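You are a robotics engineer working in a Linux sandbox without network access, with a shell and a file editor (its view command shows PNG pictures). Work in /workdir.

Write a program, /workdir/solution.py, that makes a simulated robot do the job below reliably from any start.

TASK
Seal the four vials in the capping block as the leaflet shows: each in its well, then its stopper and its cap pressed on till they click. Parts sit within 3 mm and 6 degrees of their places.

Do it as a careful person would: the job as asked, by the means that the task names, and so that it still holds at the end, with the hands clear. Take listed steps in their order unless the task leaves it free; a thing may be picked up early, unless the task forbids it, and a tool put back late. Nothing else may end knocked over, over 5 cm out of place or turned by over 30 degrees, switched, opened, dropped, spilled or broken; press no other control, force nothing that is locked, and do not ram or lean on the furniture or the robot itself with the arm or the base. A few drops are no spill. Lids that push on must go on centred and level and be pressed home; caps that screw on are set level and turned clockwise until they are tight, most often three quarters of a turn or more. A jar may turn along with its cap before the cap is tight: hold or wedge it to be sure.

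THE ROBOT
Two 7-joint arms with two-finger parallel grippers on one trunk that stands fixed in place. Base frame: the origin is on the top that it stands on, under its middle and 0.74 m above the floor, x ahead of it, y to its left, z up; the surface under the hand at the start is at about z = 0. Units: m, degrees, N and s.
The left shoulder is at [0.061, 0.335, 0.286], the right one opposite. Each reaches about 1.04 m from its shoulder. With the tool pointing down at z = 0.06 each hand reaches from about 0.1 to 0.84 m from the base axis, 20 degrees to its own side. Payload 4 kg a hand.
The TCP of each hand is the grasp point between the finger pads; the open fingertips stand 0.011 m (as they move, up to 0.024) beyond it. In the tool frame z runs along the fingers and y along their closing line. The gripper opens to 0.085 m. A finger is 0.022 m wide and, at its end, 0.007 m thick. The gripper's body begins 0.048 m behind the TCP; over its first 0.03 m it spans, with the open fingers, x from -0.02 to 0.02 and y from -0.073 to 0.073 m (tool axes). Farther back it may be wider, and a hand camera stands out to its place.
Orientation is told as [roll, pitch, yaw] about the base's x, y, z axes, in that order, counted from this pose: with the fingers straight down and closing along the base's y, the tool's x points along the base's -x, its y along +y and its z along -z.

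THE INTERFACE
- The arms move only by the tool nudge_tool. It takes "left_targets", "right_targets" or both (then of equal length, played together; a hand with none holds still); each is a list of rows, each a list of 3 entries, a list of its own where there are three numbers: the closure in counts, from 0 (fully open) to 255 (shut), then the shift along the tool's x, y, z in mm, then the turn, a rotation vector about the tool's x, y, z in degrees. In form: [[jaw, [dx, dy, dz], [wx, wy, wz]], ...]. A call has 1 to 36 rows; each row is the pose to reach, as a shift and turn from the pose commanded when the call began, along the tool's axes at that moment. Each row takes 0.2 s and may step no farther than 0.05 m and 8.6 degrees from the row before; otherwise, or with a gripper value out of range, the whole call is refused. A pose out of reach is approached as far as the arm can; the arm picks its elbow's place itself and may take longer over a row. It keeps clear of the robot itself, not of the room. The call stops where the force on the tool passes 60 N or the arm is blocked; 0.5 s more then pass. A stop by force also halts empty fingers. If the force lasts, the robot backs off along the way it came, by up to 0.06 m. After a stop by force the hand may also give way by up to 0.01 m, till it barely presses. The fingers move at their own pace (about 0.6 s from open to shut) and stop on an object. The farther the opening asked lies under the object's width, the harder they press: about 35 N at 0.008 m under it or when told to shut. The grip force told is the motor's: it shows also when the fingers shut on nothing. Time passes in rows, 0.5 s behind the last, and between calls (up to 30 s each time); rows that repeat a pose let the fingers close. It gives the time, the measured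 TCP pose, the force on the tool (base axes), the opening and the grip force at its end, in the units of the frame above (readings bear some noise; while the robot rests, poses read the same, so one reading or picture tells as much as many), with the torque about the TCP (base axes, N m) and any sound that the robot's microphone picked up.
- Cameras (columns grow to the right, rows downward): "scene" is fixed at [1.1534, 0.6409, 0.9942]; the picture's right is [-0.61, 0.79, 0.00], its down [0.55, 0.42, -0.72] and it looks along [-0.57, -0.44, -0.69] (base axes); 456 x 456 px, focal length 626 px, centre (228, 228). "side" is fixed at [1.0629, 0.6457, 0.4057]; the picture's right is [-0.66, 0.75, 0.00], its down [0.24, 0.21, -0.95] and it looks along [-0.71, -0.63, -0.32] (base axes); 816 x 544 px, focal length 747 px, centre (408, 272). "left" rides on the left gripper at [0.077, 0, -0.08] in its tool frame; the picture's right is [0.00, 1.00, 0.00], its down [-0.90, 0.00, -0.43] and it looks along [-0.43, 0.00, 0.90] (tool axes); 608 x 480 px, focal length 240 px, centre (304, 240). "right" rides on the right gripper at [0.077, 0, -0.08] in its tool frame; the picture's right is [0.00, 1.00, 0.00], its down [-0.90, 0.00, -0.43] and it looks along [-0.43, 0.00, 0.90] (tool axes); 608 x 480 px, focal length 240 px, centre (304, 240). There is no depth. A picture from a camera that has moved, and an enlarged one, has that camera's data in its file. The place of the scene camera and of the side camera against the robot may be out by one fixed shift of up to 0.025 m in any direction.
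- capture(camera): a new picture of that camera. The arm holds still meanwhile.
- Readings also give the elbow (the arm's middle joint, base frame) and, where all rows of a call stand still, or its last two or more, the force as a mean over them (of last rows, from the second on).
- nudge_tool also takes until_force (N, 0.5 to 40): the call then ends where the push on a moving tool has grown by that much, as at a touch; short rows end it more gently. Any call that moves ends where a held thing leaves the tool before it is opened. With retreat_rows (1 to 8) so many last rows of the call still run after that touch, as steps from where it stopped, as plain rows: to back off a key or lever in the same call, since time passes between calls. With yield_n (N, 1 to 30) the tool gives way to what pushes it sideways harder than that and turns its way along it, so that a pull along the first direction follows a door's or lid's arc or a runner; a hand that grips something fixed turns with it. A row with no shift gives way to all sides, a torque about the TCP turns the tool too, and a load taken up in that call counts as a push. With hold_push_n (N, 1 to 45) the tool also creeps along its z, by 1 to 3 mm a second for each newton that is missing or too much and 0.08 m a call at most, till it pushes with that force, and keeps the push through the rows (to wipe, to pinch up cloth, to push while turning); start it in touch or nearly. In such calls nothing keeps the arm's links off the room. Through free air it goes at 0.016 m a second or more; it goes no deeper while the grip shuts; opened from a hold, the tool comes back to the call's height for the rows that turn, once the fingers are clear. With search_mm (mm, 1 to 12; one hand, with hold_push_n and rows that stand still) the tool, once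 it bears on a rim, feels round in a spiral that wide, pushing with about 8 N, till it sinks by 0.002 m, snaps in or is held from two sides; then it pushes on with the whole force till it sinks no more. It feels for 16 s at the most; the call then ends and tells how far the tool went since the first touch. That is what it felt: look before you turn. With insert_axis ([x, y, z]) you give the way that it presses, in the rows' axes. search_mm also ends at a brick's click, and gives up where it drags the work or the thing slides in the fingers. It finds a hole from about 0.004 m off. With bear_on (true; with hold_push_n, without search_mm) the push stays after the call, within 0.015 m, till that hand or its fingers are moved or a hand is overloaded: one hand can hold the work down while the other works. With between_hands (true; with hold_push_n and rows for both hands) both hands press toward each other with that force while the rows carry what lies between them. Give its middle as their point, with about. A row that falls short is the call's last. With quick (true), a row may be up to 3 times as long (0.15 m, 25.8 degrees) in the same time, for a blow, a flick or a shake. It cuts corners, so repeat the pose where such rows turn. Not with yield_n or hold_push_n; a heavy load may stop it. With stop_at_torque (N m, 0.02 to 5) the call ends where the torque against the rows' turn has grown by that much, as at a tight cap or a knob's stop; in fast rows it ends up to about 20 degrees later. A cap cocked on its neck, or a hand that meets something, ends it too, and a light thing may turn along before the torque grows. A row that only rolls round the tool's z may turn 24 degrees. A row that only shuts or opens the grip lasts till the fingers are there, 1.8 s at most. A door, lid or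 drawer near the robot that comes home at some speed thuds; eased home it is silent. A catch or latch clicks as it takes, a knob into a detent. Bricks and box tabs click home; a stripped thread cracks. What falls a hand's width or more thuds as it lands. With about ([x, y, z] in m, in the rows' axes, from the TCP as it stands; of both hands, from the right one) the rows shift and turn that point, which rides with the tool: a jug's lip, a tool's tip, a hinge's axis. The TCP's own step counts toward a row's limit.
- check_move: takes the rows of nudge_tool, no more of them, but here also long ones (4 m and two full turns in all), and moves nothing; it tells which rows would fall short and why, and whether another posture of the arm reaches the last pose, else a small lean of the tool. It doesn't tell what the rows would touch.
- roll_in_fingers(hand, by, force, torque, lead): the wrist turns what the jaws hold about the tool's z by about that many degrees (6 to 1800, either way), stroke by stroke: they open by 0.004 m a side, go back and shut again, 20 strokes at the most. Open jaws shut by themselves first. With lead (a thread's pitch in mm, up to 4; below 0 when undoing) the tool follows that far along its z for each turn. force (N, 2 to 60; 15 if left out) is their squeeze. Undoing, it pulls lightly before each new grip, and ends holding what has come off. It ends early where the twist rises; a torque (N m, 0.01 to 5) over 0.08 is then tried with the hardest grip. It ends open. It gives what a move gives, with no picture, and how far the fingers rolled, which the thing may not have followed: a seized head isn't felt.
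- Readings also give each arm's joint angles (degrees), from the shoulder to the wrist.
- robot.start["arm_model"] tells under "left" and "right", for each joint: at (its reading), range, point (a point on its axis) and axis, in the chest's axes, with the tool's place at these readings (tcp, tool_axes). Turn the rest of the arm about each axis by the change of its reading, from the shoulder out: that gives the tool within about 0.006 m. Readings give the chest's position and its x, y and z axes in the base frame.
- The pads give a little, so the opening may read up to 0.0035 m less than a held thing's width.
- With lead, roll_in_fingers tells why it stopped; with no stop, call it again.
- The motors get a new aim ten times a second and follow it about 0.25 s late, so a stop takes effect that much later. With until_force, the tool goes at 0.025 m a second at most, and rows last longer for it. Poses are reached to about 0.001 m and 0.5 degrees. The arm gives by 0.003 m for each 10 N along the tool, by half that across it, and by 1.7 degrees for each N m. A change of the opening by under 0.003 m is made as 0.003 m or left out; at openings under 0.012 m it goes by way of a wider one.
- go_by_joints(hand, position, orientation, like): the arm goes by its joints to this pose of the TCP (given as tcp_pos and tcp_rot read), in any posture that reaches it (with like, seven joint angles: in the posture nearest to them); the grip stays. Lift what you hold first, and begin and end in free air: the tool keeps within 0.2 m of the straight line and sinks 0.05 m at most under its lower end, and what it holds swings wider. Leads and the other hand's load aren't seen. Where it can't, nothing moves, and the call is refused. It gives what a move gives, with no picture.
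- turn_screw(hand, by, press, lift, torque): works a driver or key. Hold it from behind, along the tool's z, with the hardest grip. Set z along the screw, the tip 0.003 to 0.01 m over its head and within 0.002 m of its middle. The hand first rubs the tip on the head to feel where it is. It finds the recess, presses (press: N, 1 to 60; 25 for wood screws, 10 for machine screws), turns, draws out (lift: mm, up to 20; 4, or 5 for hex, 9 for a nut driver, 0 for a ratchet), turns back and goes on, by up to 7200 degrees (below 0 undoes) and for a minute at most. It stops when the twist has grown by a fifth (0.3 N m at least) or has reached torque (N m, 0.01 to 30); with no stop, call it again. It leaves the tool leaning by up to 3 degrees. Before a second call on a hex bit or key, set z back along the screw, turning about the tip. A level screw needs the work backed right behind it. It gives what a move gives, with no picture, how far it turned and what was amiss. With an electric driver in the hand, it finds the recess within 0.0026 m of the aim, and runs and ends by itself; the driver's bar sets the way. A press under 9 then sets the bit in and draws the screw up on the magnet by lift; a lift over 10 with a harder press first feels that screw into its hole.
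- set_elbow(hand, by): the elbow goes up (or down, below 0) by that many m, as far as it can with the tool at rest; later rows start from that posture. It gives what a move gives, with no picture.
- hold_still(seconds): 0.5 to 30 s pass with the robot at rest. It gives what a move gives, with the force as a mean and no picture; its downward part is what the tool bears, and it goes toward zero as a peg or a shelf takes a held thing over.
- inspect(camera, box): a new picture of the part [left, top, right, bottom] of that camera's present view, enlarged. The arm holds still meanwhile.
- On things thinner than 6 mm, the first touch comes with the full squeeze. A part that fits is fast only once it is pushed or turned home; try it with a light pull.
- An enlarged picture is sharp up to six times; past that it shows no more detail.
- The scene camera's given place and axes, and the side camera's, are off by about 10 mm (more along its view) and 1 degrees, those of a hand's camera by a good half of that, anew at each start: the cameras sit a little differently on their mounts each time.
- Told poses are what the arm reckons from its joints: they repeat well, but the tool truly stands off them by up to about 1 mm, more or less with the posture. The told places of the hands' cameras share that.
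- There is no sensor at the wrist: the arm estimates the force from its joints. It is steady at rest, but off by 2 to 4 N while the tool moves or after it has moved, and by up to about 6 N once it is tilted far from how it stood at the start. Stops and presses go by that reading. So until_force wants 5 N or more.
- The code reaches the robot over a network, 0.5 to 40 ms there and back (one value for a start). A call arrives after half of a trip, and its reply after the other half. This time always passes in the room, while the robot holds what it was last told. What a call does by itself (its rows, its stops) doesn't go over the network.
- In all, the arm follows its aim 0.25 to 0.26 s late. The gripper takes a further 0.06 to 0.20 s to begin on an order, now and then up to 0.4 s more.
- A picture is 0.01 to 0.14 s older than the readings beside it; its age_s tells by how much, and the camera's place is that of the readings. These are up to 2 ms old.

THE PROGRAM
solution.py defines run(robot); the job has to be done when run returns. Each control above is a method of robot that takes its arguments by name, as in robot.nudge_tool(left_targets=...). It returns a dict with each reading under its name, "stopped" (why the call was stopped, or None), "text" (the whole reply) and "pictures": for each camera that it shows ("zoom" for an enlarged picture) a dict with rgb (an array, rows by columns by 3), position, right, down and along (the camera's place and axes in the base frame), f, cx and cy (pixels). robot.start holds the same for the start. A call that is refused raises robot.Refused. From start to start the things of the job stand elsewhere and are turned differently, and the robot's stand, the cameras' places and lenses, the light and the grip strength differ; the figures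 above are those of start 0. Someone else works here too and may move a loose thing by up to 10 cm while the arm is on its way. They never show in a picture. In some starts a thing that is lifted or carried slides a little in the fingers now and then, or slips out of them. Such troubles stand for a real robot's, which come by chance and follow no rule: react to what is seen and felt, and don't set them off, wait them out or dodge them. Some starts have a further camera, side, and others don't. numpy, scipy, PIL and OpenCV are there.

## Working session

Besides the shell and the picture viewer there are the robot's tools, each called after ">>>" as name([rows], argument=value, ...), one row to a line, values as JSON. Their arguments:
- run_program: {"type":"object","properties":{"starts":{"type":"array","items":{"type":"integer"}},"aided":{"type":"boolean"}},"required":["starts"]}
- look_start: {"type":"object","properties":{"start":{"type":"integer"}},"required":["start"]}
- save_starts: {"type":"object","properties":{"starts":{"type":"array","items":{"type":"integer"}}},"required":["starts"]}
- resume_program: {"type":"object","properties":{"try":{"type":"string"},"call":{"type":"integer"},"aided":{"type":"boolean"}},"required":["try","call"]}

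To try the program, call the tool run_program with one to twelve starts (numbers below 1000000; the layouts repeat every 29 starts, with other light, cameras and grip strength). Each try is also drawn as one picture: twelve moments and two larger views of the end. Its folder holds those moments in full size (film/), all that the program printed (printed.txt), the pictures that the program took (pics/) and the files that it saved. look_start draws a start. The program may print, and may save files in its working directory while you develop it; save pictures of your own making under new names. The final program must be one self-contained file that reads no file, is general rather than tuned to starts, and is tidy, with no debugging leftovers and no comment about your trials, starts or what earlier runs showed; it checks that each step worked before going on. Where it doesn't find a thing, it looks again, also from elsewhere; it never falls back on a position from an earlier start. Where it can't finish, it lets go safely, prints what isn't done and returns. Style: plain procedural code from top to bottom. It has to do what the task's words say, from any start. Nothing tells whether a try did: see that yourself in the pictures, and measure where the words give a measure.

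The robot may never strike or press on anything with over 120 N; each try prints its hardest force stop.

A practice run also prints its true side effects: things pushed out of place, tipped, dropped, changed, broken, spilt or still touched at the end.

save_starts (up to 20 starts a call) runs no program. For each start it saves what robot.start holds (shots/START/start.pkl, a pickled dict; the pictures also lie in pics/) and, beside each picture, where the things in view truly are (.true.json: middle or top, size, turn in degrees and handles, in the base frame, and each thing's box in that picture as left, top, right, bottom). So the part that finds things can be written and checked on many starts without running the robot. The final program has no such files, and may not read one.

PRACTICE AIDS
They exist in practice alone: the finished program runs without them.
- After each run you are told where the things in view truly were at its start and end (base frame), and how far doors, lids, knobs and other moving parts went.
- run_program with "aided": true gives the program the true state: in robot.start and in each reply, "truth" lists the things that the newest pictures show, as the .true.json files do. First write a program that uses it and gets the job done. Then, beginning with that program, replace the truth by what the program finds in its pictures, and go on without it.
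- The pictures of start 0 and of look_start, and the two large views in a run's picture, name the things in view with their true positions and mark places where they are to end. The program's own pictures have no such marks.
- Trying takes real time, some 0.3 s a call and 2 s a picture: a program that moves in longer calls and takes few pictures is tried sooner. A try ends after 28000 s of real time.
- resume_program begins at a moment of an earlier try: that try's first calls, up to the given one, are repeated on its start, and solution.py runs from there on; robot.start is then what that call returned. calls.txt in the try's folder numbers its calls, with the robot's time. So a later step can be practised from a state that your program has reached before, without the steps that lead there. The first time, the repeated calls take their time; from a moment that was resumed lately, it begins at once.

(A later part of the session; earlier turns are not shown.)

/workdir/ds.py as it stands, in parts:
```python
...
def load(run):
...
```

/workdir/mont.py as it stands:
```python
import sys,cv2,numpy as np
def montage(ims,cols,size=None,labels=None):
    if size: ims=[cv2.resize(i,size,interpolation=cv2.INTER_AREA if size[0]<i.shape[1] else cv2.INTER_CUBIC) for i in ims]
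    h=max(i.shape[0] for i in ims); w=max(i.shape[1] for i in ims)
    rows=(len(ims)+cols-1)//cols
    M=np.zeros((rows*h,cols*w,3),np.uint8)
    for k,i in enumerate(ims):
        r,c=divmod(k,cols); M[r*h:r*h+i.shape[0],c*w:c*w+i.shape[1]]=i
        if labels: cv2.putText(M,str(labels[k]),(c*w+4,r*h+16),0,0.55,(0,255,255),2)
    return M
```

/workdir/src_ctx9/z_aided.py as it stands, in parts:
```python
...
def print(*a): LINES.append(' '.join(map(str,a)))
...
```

>>> run_program(starts=[467,468,469,470,471,472,473,474,475,476,477,478])

```text
start 467: the program ran to its end; ended at 439 s after 403 calls; force stops 0; side effects: none; picture: runs/049_start467/film.png
truly, at the start (base frame, m): vial capping block middle [0.336, 0.13, 0.013], turned -179.0 degrees; large clear vial middle [0.584, 0.083, 0.044], turned 140.0 degrees; small amber vial middle [0.537, -0.022, 0.035], turned -61.0 degrees; small amber vial middle [0.621, 0.229, 0.035], turned -45.0 degrees; large clear vial middle [0.733, -0.041, 0.044], turned -15.0 degrees; orange vial stopper middle [0.156, 0.031, 0.006], turned 41.0 degrees; blue vial cap middle [0.433, -0.023, 0.007], turned 156.0 degrees; black vial stopper middle [0.374, 0.048, 0.006], turned 27.0 degrees; red vial cap middle [0.227, 0.262, 0.007], turned -64.0 degrees; black vial stopper middle [0.231, -0.081, 0.006], turned -172.0 degrees; red vial cap middle [0.055, 0.215, 0.007], turned 38.0 degrees; orange vial stopper middle [0.533, 0.255, 0.006], turned 7.0 degrees; blue vial cap middle [0.311, 0.015, 0.007], turned 102.0 degrees; vial sealing leaflet middle [0.419, -0.245, 0.133], turned -169.0 degrees
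truly, at the end (base frame, m): vial capping block middle [0.336, 0.13, 0.013], turned -179.0 degrees; large clear vial middle [0.438, 0.132, 0.05], turned 140.0 degrees; small amber vial middle [0.37, 0.131, 0.041], turned -61.0 degrees; small amber vial middle [0.302, 0.13, 0.041], turned -76.0 degrees; large clear vial middle [0.233, 0.129, 0.05], turned 38.0 degrees; orange vial stopper middle [0.438, 0.132, 0.092], turned 32.0 degrees; blue vial cap middle [0.438, 0.132, 0.094], turned 171.0 degrees; black vial stopper middle [0.37, 0.131, 0.074], turned 32.0 degrees; red vial cap middle [0.37, 0.131, 0.076], turned -87.0 degrees; black vial stopper middle [0.302, 0.13, 0.074], turned -165.0 degrees; red vial cap middle [0.302, 0.13, 0.076], turned 38.0 degrees; orange vial stopper middle [0.233, 0.129, 0.092], turned -32.0 degrees; blue vial cap middle [0.233, 0.129, 0.094], turned 102.0 degrees
All four vials are sealed.

start 468: the program ran to its end; ended at 522 s after 423 calls; force stops 0; side effects: none; picture: runs/049_start468/film.png
truly, at the start (base frame, m): vial capping block middle [0.002, -0.565, 0.013], turned 85.0 degrees; large clear vial middle [0.277, -0.334, 0.044], turned 9.0 degrees; small amber vial middle [0.297, -0.238, 0.035], turned 26.0 degrees; small amber vial middle [0.188, -0.391, 0.035], turned -116.0 degrees; large clear vial middle [-0.021, -0.229, 0.044], turned 164.0 degrees; orange vial stopper middle [0.152, -0.516, 0.006], turned -125.0 degrees; blue vial cap middle [0.117, -0.64, 0.007], turned -58.0 degrees; black vial stopper middle [0.153, -0.26, 0.006], turned -47.0 degrees; red vial cap middle [0.19, -0.726, 0.007], turned -81.0 degrees; black vial stopper middle [0.243, -0.489, 0.006],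 turned 124.0 degrees; red vial cap middle [0.237, -0.596, 0.007], turned 38.0 degrees; orange vial stopper middle [0.409, -0.756, 0.006], turned -147.0 degrees; blue vial cap middle [0.358, -0.479, 0.007], turned 26.0 degrees; syrup pump leaflet middle [0.549, 0.195, 0.133], turned -90.0 degrees; cracked brown pump rotor middle [0.37, 0.015, 0.018], turned -90.0 degrees; white pump rotor middle [0.37, 0.105, 0.018], turned -90.0 degrees
truly, at the end (base frame, m): vial capping block middle [0.002, -0.565, 0.013], turned 85.0 degrees; large clear vial middle [-0.007, -0.666, 0.05], turned -89.0 degrees; small amber vial middle [0.006, -0.531, 0.041], turned -109.0 degrees; small amber vial middle [-0.002, -0.599, 0.041], turned -168.0 degrees; large clear vial middle [0.012, -0.463, 0.05], turned -76.0 degrees; orange vial stopper middle [0.012, -0.463, 0.092], turned -170.0 degrees; blue vial cap middle [0.012, -0.463, 0.094], turned -88.0 degrees; black vial stopper middle [0.006, -0.531, 0.074], turned 148.0 degrees; red vial cap middle [-0.002, -0.599, 0.076], turned -115.0 degrees; black vial stopper middle [-0.002, -0.599, 0.074], turned 64.0 degrees; red vial cap middle [0.006, -0.531, 0.076], turned -7.0 degrees; orange vial stopper middle [-0.007, -0.666, 0.092], turned 161.0 degrees; blue vial cap middle [-0.007, -0.666, 0.094], turned -50.0 degrees
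All four vials are sealed.

start 469: the program ran to its end; ended at 406 s after 354 calls; force stops 0; side effects: none; picture: runs/049_start469/film.png
truly, at the start (base frame, m): vial capping block middle [0.183, 0.025, 0.013], turned -99.0 degrees; large clear vial middle [0.251, 0.254, 0.044], turned -60.0 degrees; small amber vial middle [0.362, 0.341, 0.035], turned -68.0 degrees; small amber vial middle [0.163, 0.375, 0.035], turned -79.0 degrees; large clear vial middle [0.416, 0.264, 0.044], turned 99.0 degrees; orange vial stopper middle [0.309, -0.067, 0.006], turned -164.0 degrees; blue vial cap middle [0.17, -0.247, 0.007], turned -95.0 degrees; black vial stopper middle [0.278, 0.005, 0.006], turned -46.0 degrees; red vial cap middle [0.326, -0.286, 0.007], turned -106.0 degrees; black vial stopper middle [0.398, 0.006, 0.006], turned -165.0 degrees; red vial cap middle [0.267, -0.159, 0.007], turned -4.0 degrees; orange vial stopper middle [0.348, 0.113, 0.006], turned 79.0 degrees; blue vial cap middle [0.178, -0.392, 0.007], turned -79.0 degrees; vial sealing leaflet middle [0.55, -0.058, 0.133], turned -86.0 degrees
truly, at the end (base frame, m): vial capping block middle [0.183, 0.025, 0.013], turned -99.0 degrees; large clear vial middle [0.199, 0.126, 0.05], turned -61.0 degrees; small amber vial middle [0.178, -0.008, 0.041], turned -142.0 degrees; small amber vial middle [0.189, 0.059, 0.041], turned -154.0 degrees; large clear vial middle [0.168, -0.076, 0.05], turned 32.0 degrees; orange vial stopper middle [0.168, -0.076, 0.092], turned -143.0 degrees; blue vial cap middle [0.168, -0.076, 0.094], turned -87.0 degrees; black vial stopper middle [0.178, -0.008, 0.074], turned -32.0 degrees; red vial cap middle [0.178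, -0.008, 0.076], turned -114.0 degrees; black vial stopper middle [0.189, 0.059, 0.074], turned -134.0 degrees; red vial cap middle [0.189, 0.059, 0.076], turned -3.0 degrees; orange vial stopper middle [0.199, 0.126, 0.092], turned 92.0 degrees; blue vial cap middle [0.199, 0.126, 0.094], turned -109.0 degrees; syrup pump leaflet middle [0.549, 0.645, 0.133], turned -90.0 degrees; white pump rotor middle [0.37, 0.555, 0.018], turned -90.0 degrees; brass pump nut middle [0.37, 0.685, 0.007], turned 180.0 degrees
All four vials are sealed.

start 470: the program ran to its end; ended at 520 s after 446 calls; force stops 0; side effects: none; picture: runs/049_start470/film.png
truly, at the start (base frame, m): vial capping block middle [0.429, 0.216, 0.013], turned 144.0 degrees; large clear vial middle [0.583, 0.019, 0.044], turned 70.0 degrees; small amber vial middle [0.346, -0.095, 0.035], turned 30.0 degrees; small amber vial middle [0.661, 0.041, 0.035], turned -49.0 degrees; large clear vial middle [0.748, 0.186, 0.044], turned 46.0 degrees; orange vial stopper middle [0.628, 0.123, 0.006], turned 101.0 degrees; blue vial cap middle [0.273, -0.03, 0.007], turned 53.0 degrees; black vial stopper middle [0.644, 0.225, 0.006], turned -159.0 degrees; red vial cap middle [0.068, 0.067, 0.007], turned -100.0 degrees; black vial stopper middle [0.111, 0.156, 0.006], turned -32.0 degrees; red vial cap middle [0.378, 0.015, 0.007], turned 114.0 degrees; orange vial stopper middle [0.47, 0.054, 0.006], turned -152.0 degrees; blue vial cap middle [0.218, 0.207, 0.007], turned -96.0 degrees; vial sealing leaflet middle [0.424, -0.244, 0.133], turned 178.0 degrees
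truly, at the end (base frame, m): vial capping block middle [0.429, 0.216, 0.013], turned 144.0 degrees; large clear vial middle [0.512, 0.156, 0.05], turned 77.0 degrees; small amber vial middle [0.402, 0.236, 0.041], turned 124.0 degrees; small amber vial middle [0.457, 0.196, 0.041], turned -49.0 degrees; large clear vial middle [0.346, 0.275, 0.05], turned 45.0 degrees; blue vial cap middle [0.512, 0.156, 0.094], turned 90.0 degrees; black vial stopper middle [0.402, 0.236, 0.074], turned -168.0 degrees; red vial cap middle [0.402, 0.236, 0.076], turned -159.0 degrees; black vial stopper middle [0.457, 0.196, 0.074], turned -63.0 degrees; red vial cap middle [0.457, 0.196, 0.076], turned 145.0 degrees; orange vial stopper middle [0.346, 0.275, 0.092], turned -129.0 degrees; blue vial cap middle [0.346, 0.275, 0.094], turned -106.0 degrees
All four vials are sealed.

start 471: the program ran to its end; ended at 452 s after 402 calls; force stops 0; side effects: none; picture: runs/049_start471/film.png
truly, at the start (base frame, m): vial capping block middle [0.169, 0.001, 0.013], turned -94.0 degrees; large clear vial middle [0.274, 0.12, 0.044], turned -105.0 degrees; small amber vial middle [0.326, 0.033, 0.035], turned 114.0 degrees; small amber vial middle [0.038, 0.236, 0.035], turned 27.0 degrees; large clear vial middle [0.309, 0.226, 0.044], turned 57.0 degrees; orange vial stopper middle [0.341, -0.124, 0.006], turned -158.0 degrees; blue vial cap middle [0.317, -0.334, 0.007], turned -7.0 degrees; black vial stopper middle [0.192, 0.198, 0.006], turned 40.0 degrees; red vial cap middle [0.07, -0.206, 0.007], turned 134.0 degrees; black vial stopper middle [0.287, -0.075, 0.006], turned 24.0 degrees; red vial cap middle [0.266, -0.21, 0.007], turned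 115.0 degrees; orange vial stopper middle [0.195, -0.18, 0.006], turned 31.0 degrees; blue vial cap middle [0.29, -0.271, 0.007], turned -102.0 degrees; vial sealing leaflet middle [0.557, 0.034, 0.133], turned -87.0 degrees
truly, at the end (base frame, m): vial capping block middle [0.169, 0.001, 0.013], turned -94.0 degrees; large clear vial middle [0.162, -0.101, 0.05], turned -134.0 degrees; small amber vial middle [0.172, 0.036, 0.041], turned 137.0 degrees; small amber vial middle [0.167, -0.033, 0.041], turned -152.0 degrees; large clear vial middle [0.177, 0.103, 0.05], turned 64.0 degrees; orange vial stopper middle [0.177, 0.103, 0.092], turned -167.0 degrees; blue vial cap middle [0.162, -0.101, 0.094], turned -14.0 degrees; black vial stopper middle [0.172, 0.036, 0.074], turned 41.0 degrees; red vial cap middle [0.172, 0.036, 0.076], turned -129.0 degrees; black vial stopper middle [0.167, -0.033, 0.074], turned 8.0 degrees; red vial cap middle [0.167, -0.033, 0.076], turned 106.0 degrees; orange vial stopper middle [0.162, -0.101, 0.092], turned 30.0 degrees; blue vial cap middle [0.177, 0.103, 0.094], turned -102.0 degrees; syrup pump leaflet middle [0.549, 0.595, 0.133], turned -90.0 degrees; brass pump nut middle [0.37, 0.635, 0.007], turned 180.0 degrees; brass pump nut middle [0.37, 0.575, 0.007], turned 180.0 degrees
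All four vials are sealed.

start 472: the program ran to its end; ended at 441 s after 387 calls; force stops 0; side effects: none; picture: runs/049_start472/film.png
truly, at the start (base frame, m): vial capping block middle [0.2, -0.125, 0.013], turned -90.0 degrees; large clear vial middle [0.28, 0.076, 0.044], turned 106.0 degrees; small amber vial middle [0.351, -0.173, 0.035], turned -50.0 degrees; small amber vial middle [0.409, 0.082, 0.035], turned 89.0 degrees; large clear vial middle [0.119, 0.245, 0.044], turned 102.0 degrees; orange vial stopper middle [0.192, 0.112, 0.006], turned -21.0 degrees; blue vial cap middle [0.045, -0.209, 0.007], turned -47.0 degrees; black vial stopper middle [0.421, -0.033, 0.006], turned -103.0 degrees; red vial cap middle [0.209, 0.055, 0.007], turned -9.0 degrees; black vial stopper middle [0.088, -0.145, 0.006], turned -8.0 degrees; red vial cap middle [0.29, -0.275, 0.007], turned -52.0 degrees; orange vial stopper middle [0.281, -0.097, 0.006], turned 26.0 degrees; blue vial cap middle [0.247, -0.481, 0.007], turned 88.0 degrees; vial sealing leaflet middle [0.56, -0.179, 0.133], turned -90.0 degrees
truly, at the end (base frame, m): vial capping block middle [0.2, -0.125, 0.013], turned -90.0 degrees; large clear vial middle [0.2, -0.022, 0.05], turned 113.0 degrees; small amber vial middle [0.2, -0.16, 0.041], turned -65.0 degrees; small amber vial middle [0.2, -0.091, 0.041], turned 52.0 degrees; large clear vial middle [0.2, -0.227, 0.05], turned 125.0 degrees; orange vial stopper middle [0.2, -0.022, 0.092], turned -31.0 degrees; blue vial cap middle [0.2, -0.227, 0.094], turned -31.0 degrees; black vial stopper middle [0.2, -0.16, 0.074], turned -133.0 degrees; red vial cap middle [0.2, -0.091, 0.076], turned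 -32.0 degrees; black vial stopper middle [0.2, -0.091, 0.074], turned 7.0 degrees; red vial cap middle [0.2, -0.16, 0.076], turned -58.0 degrees; orange vial stopper middle [0.2, -0.227, 0.092], turned 11.0 degrees; blue vial cap middle [0.2, -0.022, 0.094], turned -160.0 degrees; blue pump cover middle [0.38, 0.645, 0.011], turned -90.0 degrees; syrup pump leaflet middle [0.549, 0.495, 0.133], turned -90.0 degrees; brass pump nut middle [0.37, 0.535, 0.007], turned 180.0 degrees
All four vials are sealed.

start 473: the program ran to its end; ended at 440 s after 384 calls; force stops 0; side effects: none; picture: runs/049_start473/film.png
truly, at the start (base frame, m): vial capping block middle [0.189, 0.075, 0.013], turned -98.0 degrees; large clear vial middle [0.161, 0.286, 0.044], turned 64.0 degrees; small amber vial middle [0.15, 0.432, 0.035], turned -62.0 degrees; small amber vial middle [0.346, 0.419, 0.035], turned -55.0 degrees; large clear vial middle [0.304, 0.274, 0.044], turned 154.0 degrees; orange vial stopper middle [0.288, 0.191, 0.006], turned -73.0 degrees; blue vial cap middle [0.336, -0.104, 0.007], turned -82.0 degrees; black vial stopper middle [0.359, 0.187, 0.006], turned -34.0 degrees; red vial cap middle [0.071, 0.054, 0.007], turned -110.0 degrees; black vial stopper middle [0.128, -0.128, 0.006], turned 75.0 degrees; red vial cap middle [0.356, 0.059, 0.007], turned 166.0 degrees; orange vial stopper middle [0.243, -0.105, 0.006], turned 23.0 degrees; blue vial cap middle [0.154, -0.247, 0.007], turned 75.0 degrees; vial sealing leaflet middle [0.543, 0.083, 0.133], turned -97.0 degrees; cracked brown pump rotor middle [0.37, 0.515, 0.018], turned -90.0 degrees; white pump rotor middle [0.37, 0.605, 0.018], turned -90.0 degrees
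truly, at the end (base frame, m): vial capping block middle [0.189, 0.075, 0.013], turned -98.0 degrees; large clear vial middle [0.175, -0.026, 0.05], turned 87.0 degrees; small amber vial middle [0.185, 0.042, 0.041], turned -129.0 degrees; small amber vial middle [0.194, 0.11, 0.041], turned -130.0 degrees; large clear vial middle [0.203, 0.177, 0.05], turned 169.0 degrees; orange vial stopper middle [0.203, 0.177, 0.092], turned -62.0 degrees; blue vial cap middle [0.203, 0.177, 0.094], turned -45.0 degrees; black vial stopper middle [0.194, 0.11, 0.074], turned -19.0 degrees; red vial cap middle [0.185, 0.042, 0.076], turned -124.0 degrees; black vial stopper middle [0.185, 0.042, 0.074], turned 88.0 degrees; red vial cap middle [0.194, 0.11, 0.076], turned -171.0 degrees; orange vial stopper middle [0.175, -0.026, 0.092], turned 14.0 degrees; blue vial cap middle [0.175, -0.026, 0.094], turned 90.0 degrees; syrup pump leaflet middle [0.549, 0.695, 0.133], turned -90.0 degrees; white pump rotor middle [0.37, 0.605, 0.018], turned -90.0 degrees; cracked brown pump rotor middle [0.37, 0.515, 0.018], turned -90.0 degrees
All four vials are sealed.

start 474: the program ran to its end; ended at 517 s after 458 calls; force stops 0; side effects: none; picture: runs/049_start474/film.png
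truly, at the start (base frame, m): vial capping block middle [0.197, -0.004, 0.013], turned -89.0 degrees; large clear vial middle [0.234, 0.231, 0.044], turned 121.0 degrees; small amber vial middle [0.343, 0.256, 0.035], turned 131.0 degrees; small amber vial middle [0.143, 0.222, 0.035], turned -95.0 degrees; large clear vial middle [0.395, 0.071, 0.044], turned -126.0 degrees; orange vial stopper middle [0.294, 0.153, 0.006], turned 11.0 degrees; blue vial cap middle [0.286, -0.052, 0.007], turned -54.0 degrees; black vial stopper middle [0.086, -0.063, 0.006], turned 136.0 degrees; red vial cap middle [0.339, -0.12, 0.007], turned 75.0 degrees; black vial stopper middle [0.27, -0.402, 0.006], turned -112.0 degrees; red vial cap middle [0.176, -0.287, 0.007], turned 86.0 degrees; orange vial stopper middle [0.325, -0.257, 0.006], turned -98.0 degrees; blue vial cap middle [0.105, -0.237, 0.007], turned -3.0 degrees; vial sealing leaflet middle [0.561, -0.017, 0.133], turned -94.0 degrees
truly, at the end (base frame, m): vial capping block middle [0.197, -0.004, 0.013], turned -89.0 degrees; large clear vial middle [0.194, 0.098, 0.05], turned 121.0 degrees; small amber vial middle [0.198, -0.038, 0.041], turned 116.0 degrees; small amber vial middle [0.196, 0.031, 0.041], turned -132.0 degrees; large clear vial middle [0.2, -0.106, 0.05], turned -159.0 degrees; orange vial stopper middle [0.194, 0.098, 0.092], turned 51.0 degrees; blue vial cap middle [0.2, -0.106, 0.094], turned -69.0 degrees; red vial cap middle [0.198, -0.038, 0.076], turned 70.0 degrees; red vial cap middle [0.196, 0.031, 0.076], turned 71.0 degrees; orange vial stopper middle [0.2, -0.106, 0.092], turned -107.0 degrees; blue vial cap middle [0.194, 0.098, 0.094], turned -25.0 degrees; syrup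 pump leaflet middle [0.549, 0.595, 0.133], turned -90.0 degrees; brass pump nut middle [0.37, 0.635, 0.007], turned 180.0 degrees; brass pump nut middle [0.37, 0.575, 0.007], turned 180.0 degrees; white pump rotor middle [0.37, 0.505, 0.018], turned -90.0 degrees
All four vials are sealed.

start 475: the program ran to its end; ended at 407 s after 354 calls; force stops 0; side effects: none; picture: runs/049_start475/film.png
truly, at the start (base frame, m): vial capping block middle [0.19, -0.128, 0.013], turned -89.0 degrees; large clear vial middle [0.303, -0.221, 0.044], turned 0.0 degrees; small amber vial middle [0.203, 0.234, 0.035], turned 150.0 degrees; small amber vial middle [0.296, 0.214, 0.035], turned -36.0 degrees; large clear vial middle [0.328, 0.038, 0.044], turned -43.0 degrees; orange vial stopper middle [0.344, -0.056, 0.006], turned -131.0 degrees; blue vial cap middle [0.39, -0.323, 0.007], turned -142.0 degrees; black vial stopper middle [0.121, 0.064, 0.006], turned -82.0 degrees; red vial cap middle [0.267, -0.049, 0.007], turned -5.0 degrees; black vial stopper middle [0.236, -0.393, 0.006], turned 62.0 degrees; red vial cap middle [0.308, -0.283, 0.007], turned -96.0 degrees; orange vial stopper middle [0.181, -0.413, 0.006], turned 26.0 degrees; blue vial cap middle [0.343, -0.118, 0.007], turned 152.0 degrees; vial sealing leaflet middle [0.537, -0.06, 0.133], turned -94.0 degrees; cracked brown pump rotor middle [0.37, 0.315, 0.018], turned -90.0 degrees
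truly, at the end (base frame, m): vial capping block middle [0.191, -0.129, 0.013], turned -89.0 degrees; large clear vial middle [0.192, -0.231, 0.05], turned -12.0 degrees; small amber vial middle [0.19, -0.095, 0.041], turned 135.0 degrees; small amber vial middle [0.191, -0.163, 0.041], turned -89.0 degrees; large clear vial middle [0.189, -0.027, 0.05], turned -28.0 degrees; blue vial cap middle [0.189, -0.027, 0.094], turned -75.0 degrees; black vial stopper middle [0.19, -0.095, 0.074], turned -104.0 degrees; red vial cap middle [0.19, -0.095, 0.076], turned -50.0 degrees; black vial stopper middle [0.191, -0.163, 0.074], turned 69.0 degrees; red vial cap middle [0.191, -0.163, 0.076], turned -102.0 degrees; orange vial stopper middle [0.192, -0.231, 0.092], turned 71.0 degrees; blue vial cap middle [0.192, -0.231, 0.094], turned 137.0 degrees; blue pump cover middle [0.38, 0.645, 0.011], turned -90.0 degrees; syrup pump leaflet middle [0.549, 0.495, 0.133], turned -90.0 degrees; brass pump nut middle [0.37, 0.535, 0.007], turned 180.0 degrees
All four vials are sealed.

start 476: the program ran to its end; ended at 491 s after 438 calls; force stops 0; side effects: none; picture: runs/049_start476/film.png
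truly, at the start (base frame, m): vial capping block middle [0.184, 0.11, 0.013], turned -138.0 degrees; large clear vial middle [0.214, -0.024, 0.044], turned 92.0 degrees; small amber vial middle [0.448, 0.186, 0.035], turned -30.0 degrees; small amber vial middle [0.345, 0.371, 0.035], turned 75.0 degrees; large clear vial middle [0.193, 0.387, 0.044], turned -146.0 degrees; orange vial stopper middle [0.358, 0.047, 0.006], turned -73.0 degrees; blue vial cap middle [0.083, -0.125, 0.007], turned 43.0 degrees; black vial stopper middle [0.514, 0.307, 0.006], turned -97.0 degrees; red vial cap middle [-0.096, 0.107, 0.007], turned 139.0 degrees; black vial stopper middle [0.061, 0.173, 0.006], turned 110.0 degrees; red vial cap middle [0.131, -0.054, 0.007], turned -34.0 degrees; orange vial stopper middle [0.28, 0.083, 0.006], turned -146.0 degrees; blue vial cap middle [0.155, 0.248, 0.007], turned -111.0 degrees; white pump rotor middle [0.516, 0.445, 0.018], turned -135.0 degrees; vial sealing leaflet middle [0.441, -0.133, 0.133], turned -132.0 degrees; white pump rotor middle [0.689, 0.378, 0.018], turned -135.0 degrees
truly, at the end (base frame, m): vial capping block middle [0.184, 0.11, 0.013], turned -138.0 degrees; large clear vial middle [0.259, 0.18, 0.05], turned 100.0 degrees; small amber vial middle [0.209, 0.134, 0.041], turned 2.0 degrees; small amber vial middle [0.158, 0.088, 0.041], turned 68.0 degrees; large clear vial middle [0.109, 0.042, 0.05], turned -77.0 degrees; orange vial stopper middle [0.259, 0.18, 0.092], turned -61.0 degrees; blue vial cap middle [0.109, 0.042, 0.094], turned 141.0 degrees; black vial stopper middle [0.158, 0.088, 0.074], turned -66.0 degrees; red vial cap middle [0.158, 0.088, 0.076], turned -163.0 degrees; black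 vial stopper middle [0.209, 0.134, 0.074], turned 93.0 degrees; red vial cap middle [0.209, 0.134, 0.076], turned 3.0 degrees; orange vial stopper middle [0.109, 0.042, 0.092], turned -124.0 degrees; blue vial cap middle [0.259, 0.18, 0.094], turned -126.0 degrees
All four vials are sealed.

start 477: the program ran to its end; ended at 418 s after 366 calls; force stops 0; side effects: none; picture: runs/049_start477/film.png
truly, at the start (base frame, m): vial capping block middle [0.211, -0.048, 0.013], turned -90.0 degrees; large clear vial middle [0.066, 0.14, 0.044], turned -12.0 degrees; small amber vial middle [0.346, 0.226, 0.035], turned 30.0 degrees; small amber vial middle [0.217, 0.294, 0.035], turned -4.0 degrees; large clear vial middle [0.301, 0.309, 0.044], turned -163.0 degrees; orange vial stopper middle [0.291, -0.054, 0.006], turned 54.0 degrees; blue vial cap middle [0.128, 0.021, 0.007], turned -96.0 degrees; black vial stopper middle [0.203, 0.201, 0.006], turned -40.0 degrees; red vial cap middle [0.256, 0.14, 0.007], turned -66.0 degrees; black vial stopper middle [0.39, -0.189, 0.006], turned 46.0 degrees; red vial cap middle [0.376, -0.063, 0.007], turned -39.0 degrees; orange vial stopper middle [0.342, -0.296, 0.006], turned -24.0 degrees; blue vial cap middle [0.242, -0.37, 0.007], turned 106.0 degrees; vial sealing leaflet middle [0.548, -0.042, 0.133], turned -95.0 degrees; cracked brown pump rotor middle [0.37, 0.415, 0.018], turned -90.0 degrees
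truly, at the end (base frame, m): vial capping block middle [0.211, -0.048, 0.013], turned -90.0 degrees; large clear vial middle [0.211, -0.151, 0.05], turned -72.0 degrees; small amber vial middle [0.211, -0.014, 0.041], turned 30.0 degrees; small amber vial middle [0.211, -0.082, 0.041], turned -19.0 degrees; large clear vial middle [0.211, 0.053, 0.05], turned -164.0 degrees; orange vial stopper middle [0.211, 0.053, 0.092], turned 69.0 degrees; blue vial cap middle [0.211, 0.053, 0.094], turned -80.0 degrees; black vial stopper middle [0.211, -0.014, 0.074], turned -48.0 degrees; red vial cap middle [0.211, -0.014, 0.076], turned -66.0 degrees; black vial stopper middle [0.211, -0.082, 0.074], turned 83.0 degrees; red vial cap middle [0.211, -0.082, 0.076], turned -48.0 degrees; orange vial stopper middle [0.211, -0.151, 0.092], turned -31.0 degrees; blue vial cap middle [0.211, -0.151, 0.094], turned 106.0 degrees; syrup pump leaflet middle [0.549, 0.595, 0.133], turned -90.0 degrees; brass pump nut middle [0.37, 0.635, 0.007], turned 180.0 degrees; brass pump nut middle [0.37, 0.575, 0.007], turned 180.0 degrees
All four vials are sealed.

start 478: the program ran to its end; ended at 519 s after 455 calls; force stops 0; side effects: none; picture: runs/049_start478/film.png
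truly, at the start (base frame, m): vial capping block middle [0.15, 0.125, 0.013], turned -90.0 degrees; large clear vial middle [0.227, 0.389, 0.044], turned 40.0 degrees; small amber vial middle [0.257, 0.123, 0.035], turned 94.0 degrees; small amber vial middle [0.349, 0.484, 0.035], turned -109.0 degrees; large clear vial middle [0.388, 0.394, 0.044], turned -52.0 degrees; orange vial stopper middle [0.069, 0.101, 0.006], turned 120.0 degrees; blue vial cap middle [0.252, -0.079, 0.007], turned -121.0 degrees; black vial stopper middle [-0.053, 0.407, 0.006], turned 70.0 degrees; red vial cap middle [-0.05, 0.165, 0.007], turned -121.0 degrees; black vial stopper middle [0.229, -0.179, 0.006], turned -124.0 degrees; red vial cap middle [0.307, 0.038, 0.007], turned 32.0 degrees; orange vial stopper middle [0.322, 0.192, 0.006], turned -10.0 degrees; blue vial cap middle [0.122, -0.162, 0.007], turned 136.0 degrees; vial sealing leaflet middle [0.495, 0.058, 0.133], turned -91.0 degrees; cracked brown pump rotor middle [0.32, 0.565, 0.018], turned -90.0 degrees
truly, at the end (base frame, m): vial capping block middle [0.15, 0.125, 0.013], turned -90.0 degrees; large clear vial middle [0.151, 0.023, 0.05], turned 115.0 degrees; small amber vial middle [0.15, 0.16, 0.041], turned 109.0 degrees; small amber vial middle [0.15, 0.092, 0.041], turned 115.0 degrees; large clear vial middle [0.15, 0.228, 0.05], turned -40.0 degrees; orange vial stopper middle [0.15, 0.228, 0.092], turned 73.0 degrees; blue vial cap middle [0.151, 0.023, 0.094], turned -98.0 degrees; black vial stopper middle [0.15, 0.16, 0.074], turned -89.0 degrees; red vial cap middle [0.15, 0.092, 0.076], turned -165.0 degrees; black vial stopper middle [0.15, 0.092, 0.074], turned -85.0 degrees; red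 vial cap middle [0.15, 0.16, 0.076], turned 29.0 degrees; orange vial stopper middle [0.151, 0.023, 0.092], turned 5.0 degrees; blue vial cap middle [0.15, 0.228, 0.094], turned 99.0 degrees; syrup pump leaflet middle [0.499, 0.745, 0.133], turned -90.0 degrees; white pump rotor middle [0.32, 0.655, 0.018], turned -90.0 degrees; cracked brown pump rotor middle [0.32, 0.565, 0.018], turned -90.0 degrees
All four vials are sealed.
```

```bash
cd /workdir && cat > hv.py <<'E'
import glob,json,sys,numpy as np
# per try: the hand pictures in order, as height classes, to spot searches (runs of high views after the survey)
for r in sorted(glob.glob('runs/%s_*'%sys.argv[1])):
    fs=sorted(glob.glob(r+'/pics/*.json')); out=[]
    for f in fs:
        j=json.load(open(f)); n=int(f.split('/')[-1][:3])
        if n==0: continue
        out.append((n,j['position'][2]))
    hi=[n for n,z in out if z>0.40]
    groups=[]
    idx={n:i for i,(n,_) in enumerate(out)}
    for n in hi:
        if groups and idx[n]-idx[groups[-1][-1]]==1: groups[-1].append(n)
        else: groups.append([n])
    print(r[-8:],len(out),'high views:',[(g[0],len(g)) for g in groups])
E
python3 hv.py 049
```

```text
start467 93 high views: [(16, 24), (239, 2)]
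start468 93 high views: [(15, 24)]
start469 77 high views: [(16, 12)]
start470 104 high views: [(16, 12), (179, 6), (229, 6)]
start471 87 high views: [(17, 12)]
start472 86 high views: [(15, 12), (318, 2)]
start473 82 high views: [(16, 12), (129, 2)]
start474 101 high views: [(17, 12), (140, 6), (211, 6)]
start475 75 high views: [(14, 12)]
start476 101 high views: [(14, 12), (158, 6)]
start477 80 high views: [(17, 12), (295, 2)]
start478 106 high views: [(16, 18), (160, 2), (179, 6)]
```

View /workdir/runs/049_start474/film.png

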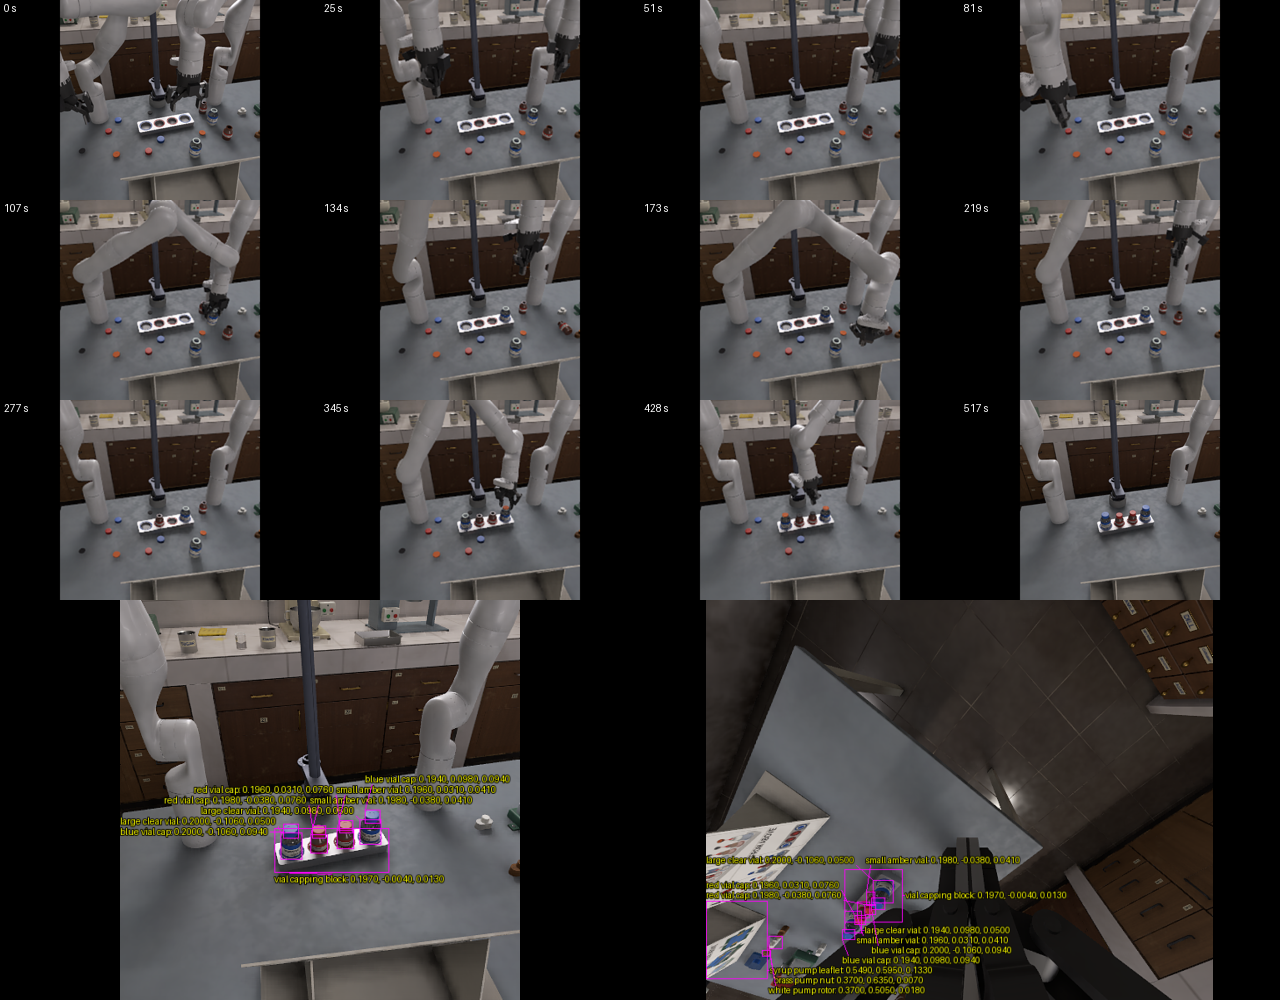

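```bash
cd /workdir && cat > mv.py <<'E'
import cv2,glob,sys
from mont import *
# mv.py cols start:a-b ...  montage of a try's hand pictures in number ranges
ims=[];labs=[]
for spec in sys.argv[2:]:
    s,rg=spec.split(':'); a,b=map(int,rg.split('-'))
    for f in sorted(glob.glob('runs/049_start%s/pics/*.png'%s)):
        n=int(f.split('/')[-1][:3])
        if a<=n<=b: ims.append(cv2.imread(f)); labs.append('%s/%d'%(s,n))
c=int(sys.argv[1]); w=1600//c
cv2.imwrite('v/c.png',montage(ims,c,size=(w,w*480//608),labels=labs)); print(labs)
E
for s in 470 474 476 478; do echo $s $(ls runs/049_start$s/pics/*.png | xargs -n1 basename | cut -c1-3 | awk '$1>110 && $1<260' | tr '\n' ' '); done
```

```text
470 115 122 124 128 132 143 145 149 153 158 164 166 170 179 182 185 188 192 195 198 204 207 229 232 235 238 242 245 248 253 258
474 113 117 124 126 130 140 143 146 150 153 157 161 164 167 171 174 177 181 184 187 190 194 211 214 217 221 224 228 233 237 242 246 248 251 256
476 114 124 127 130 135 139 144 148 158 162 165 168 171 175 178 182 186 190 192 195 200 204 211 213 216 221 225 233 235 238 242 247 251 255
478 111 115 118 121 129 131 134 141 146 148 154 156 160 163 167 169 173 179 183 186 189 192 195 200 203 208 217 219 222 227 231 237 240 243 248 253
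```

```bash
cd /workdir && python3 mv.py 5 470:158-170 470:198-198 474:117-130 474:161-161 476:135-148 476:178-178 478:154-156 478:167-173 >/dev/null && python3 mv.py 5 470:158-170 470:198-198 474:117-130 474:161-161 476:135-148 476:178-178 478:154-156 478:167-173
```

```text
['470/158', '470/164', '470/166', '470/170', '470/198', '474/117', '474/124', '474/126', '474/130', '474/161', '476/135', '476/139', '476/144', '476/148', '476/178', '478/154', '478/156', '478/167', '478/169', '478/173']
```

View /workdir/v/c.png

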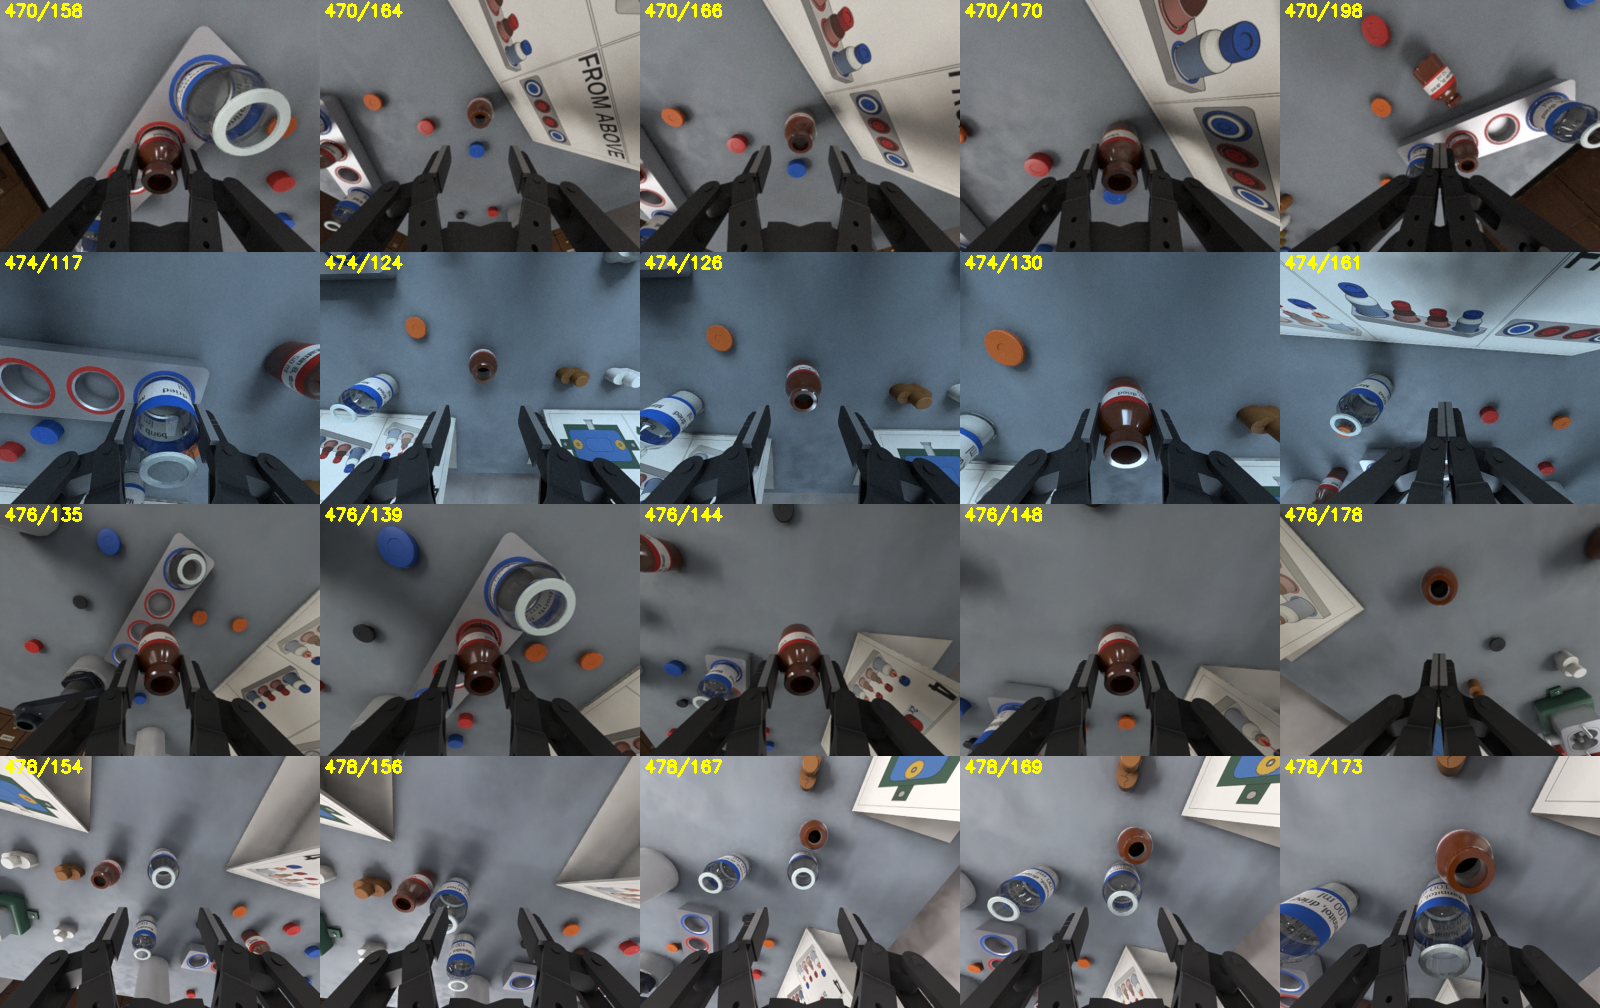

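```bash
cd /workdir && python3 - <<'E'
import glob,json,numpy as np,cv2
from mont import *
ims=[];labs=[]
def pic(s,n):
    f=glob.glob('runs/049_start%d/pics/%03d_*.png'%(s,n))[0]; ims.append(cv2.imread(f)); labs.append('%d/%d'%(s,n))
for n in (200,203,208): pic(478,n)
# the look view over a well just before its cap goes on: the last picture with the camera well above that place
for s,xy in ((470,(0.512,0.156)),(474,(0.198,-0.038)),(474,(0.196,0.031)),(475,(0.189,-0.027))):
    best=None
    for f in sorted(glob.glob('runs/049_start%d/pics/*.json'%s)):
        j=json.load(open(f)); n=int(f.split('/')[-1][:3])
        if n==0: continue
        p=np.array(j['position']); a=np.array(j['along'])
        d=np.r_[xy,0.09]-p
        u=np.array([d@j['right'],d@j['down']])/(d@a)*j['f']+[j['cx'],j['cy']]
        if 0.22<p[2]<0.30 and abs(u[0]-304)<22 and 120<u[1]<300: best=n
    pic(s,best)
for s,n in ((467,239),(472,318),(473,129),(477,295)):
    ns=sorted(int(f.split('/')[-1][:3]) for f in glob.glob('runs/049_start%d/pics/*.png'%s)); i=ns.index(n)
    pic(s,ns[i-2]); pic(s,ns[i-1])
cv2.imwrite('v/c.png',montage(ims,5,size=(320,252),labels=labs))
E
```

```text
(no output)
```

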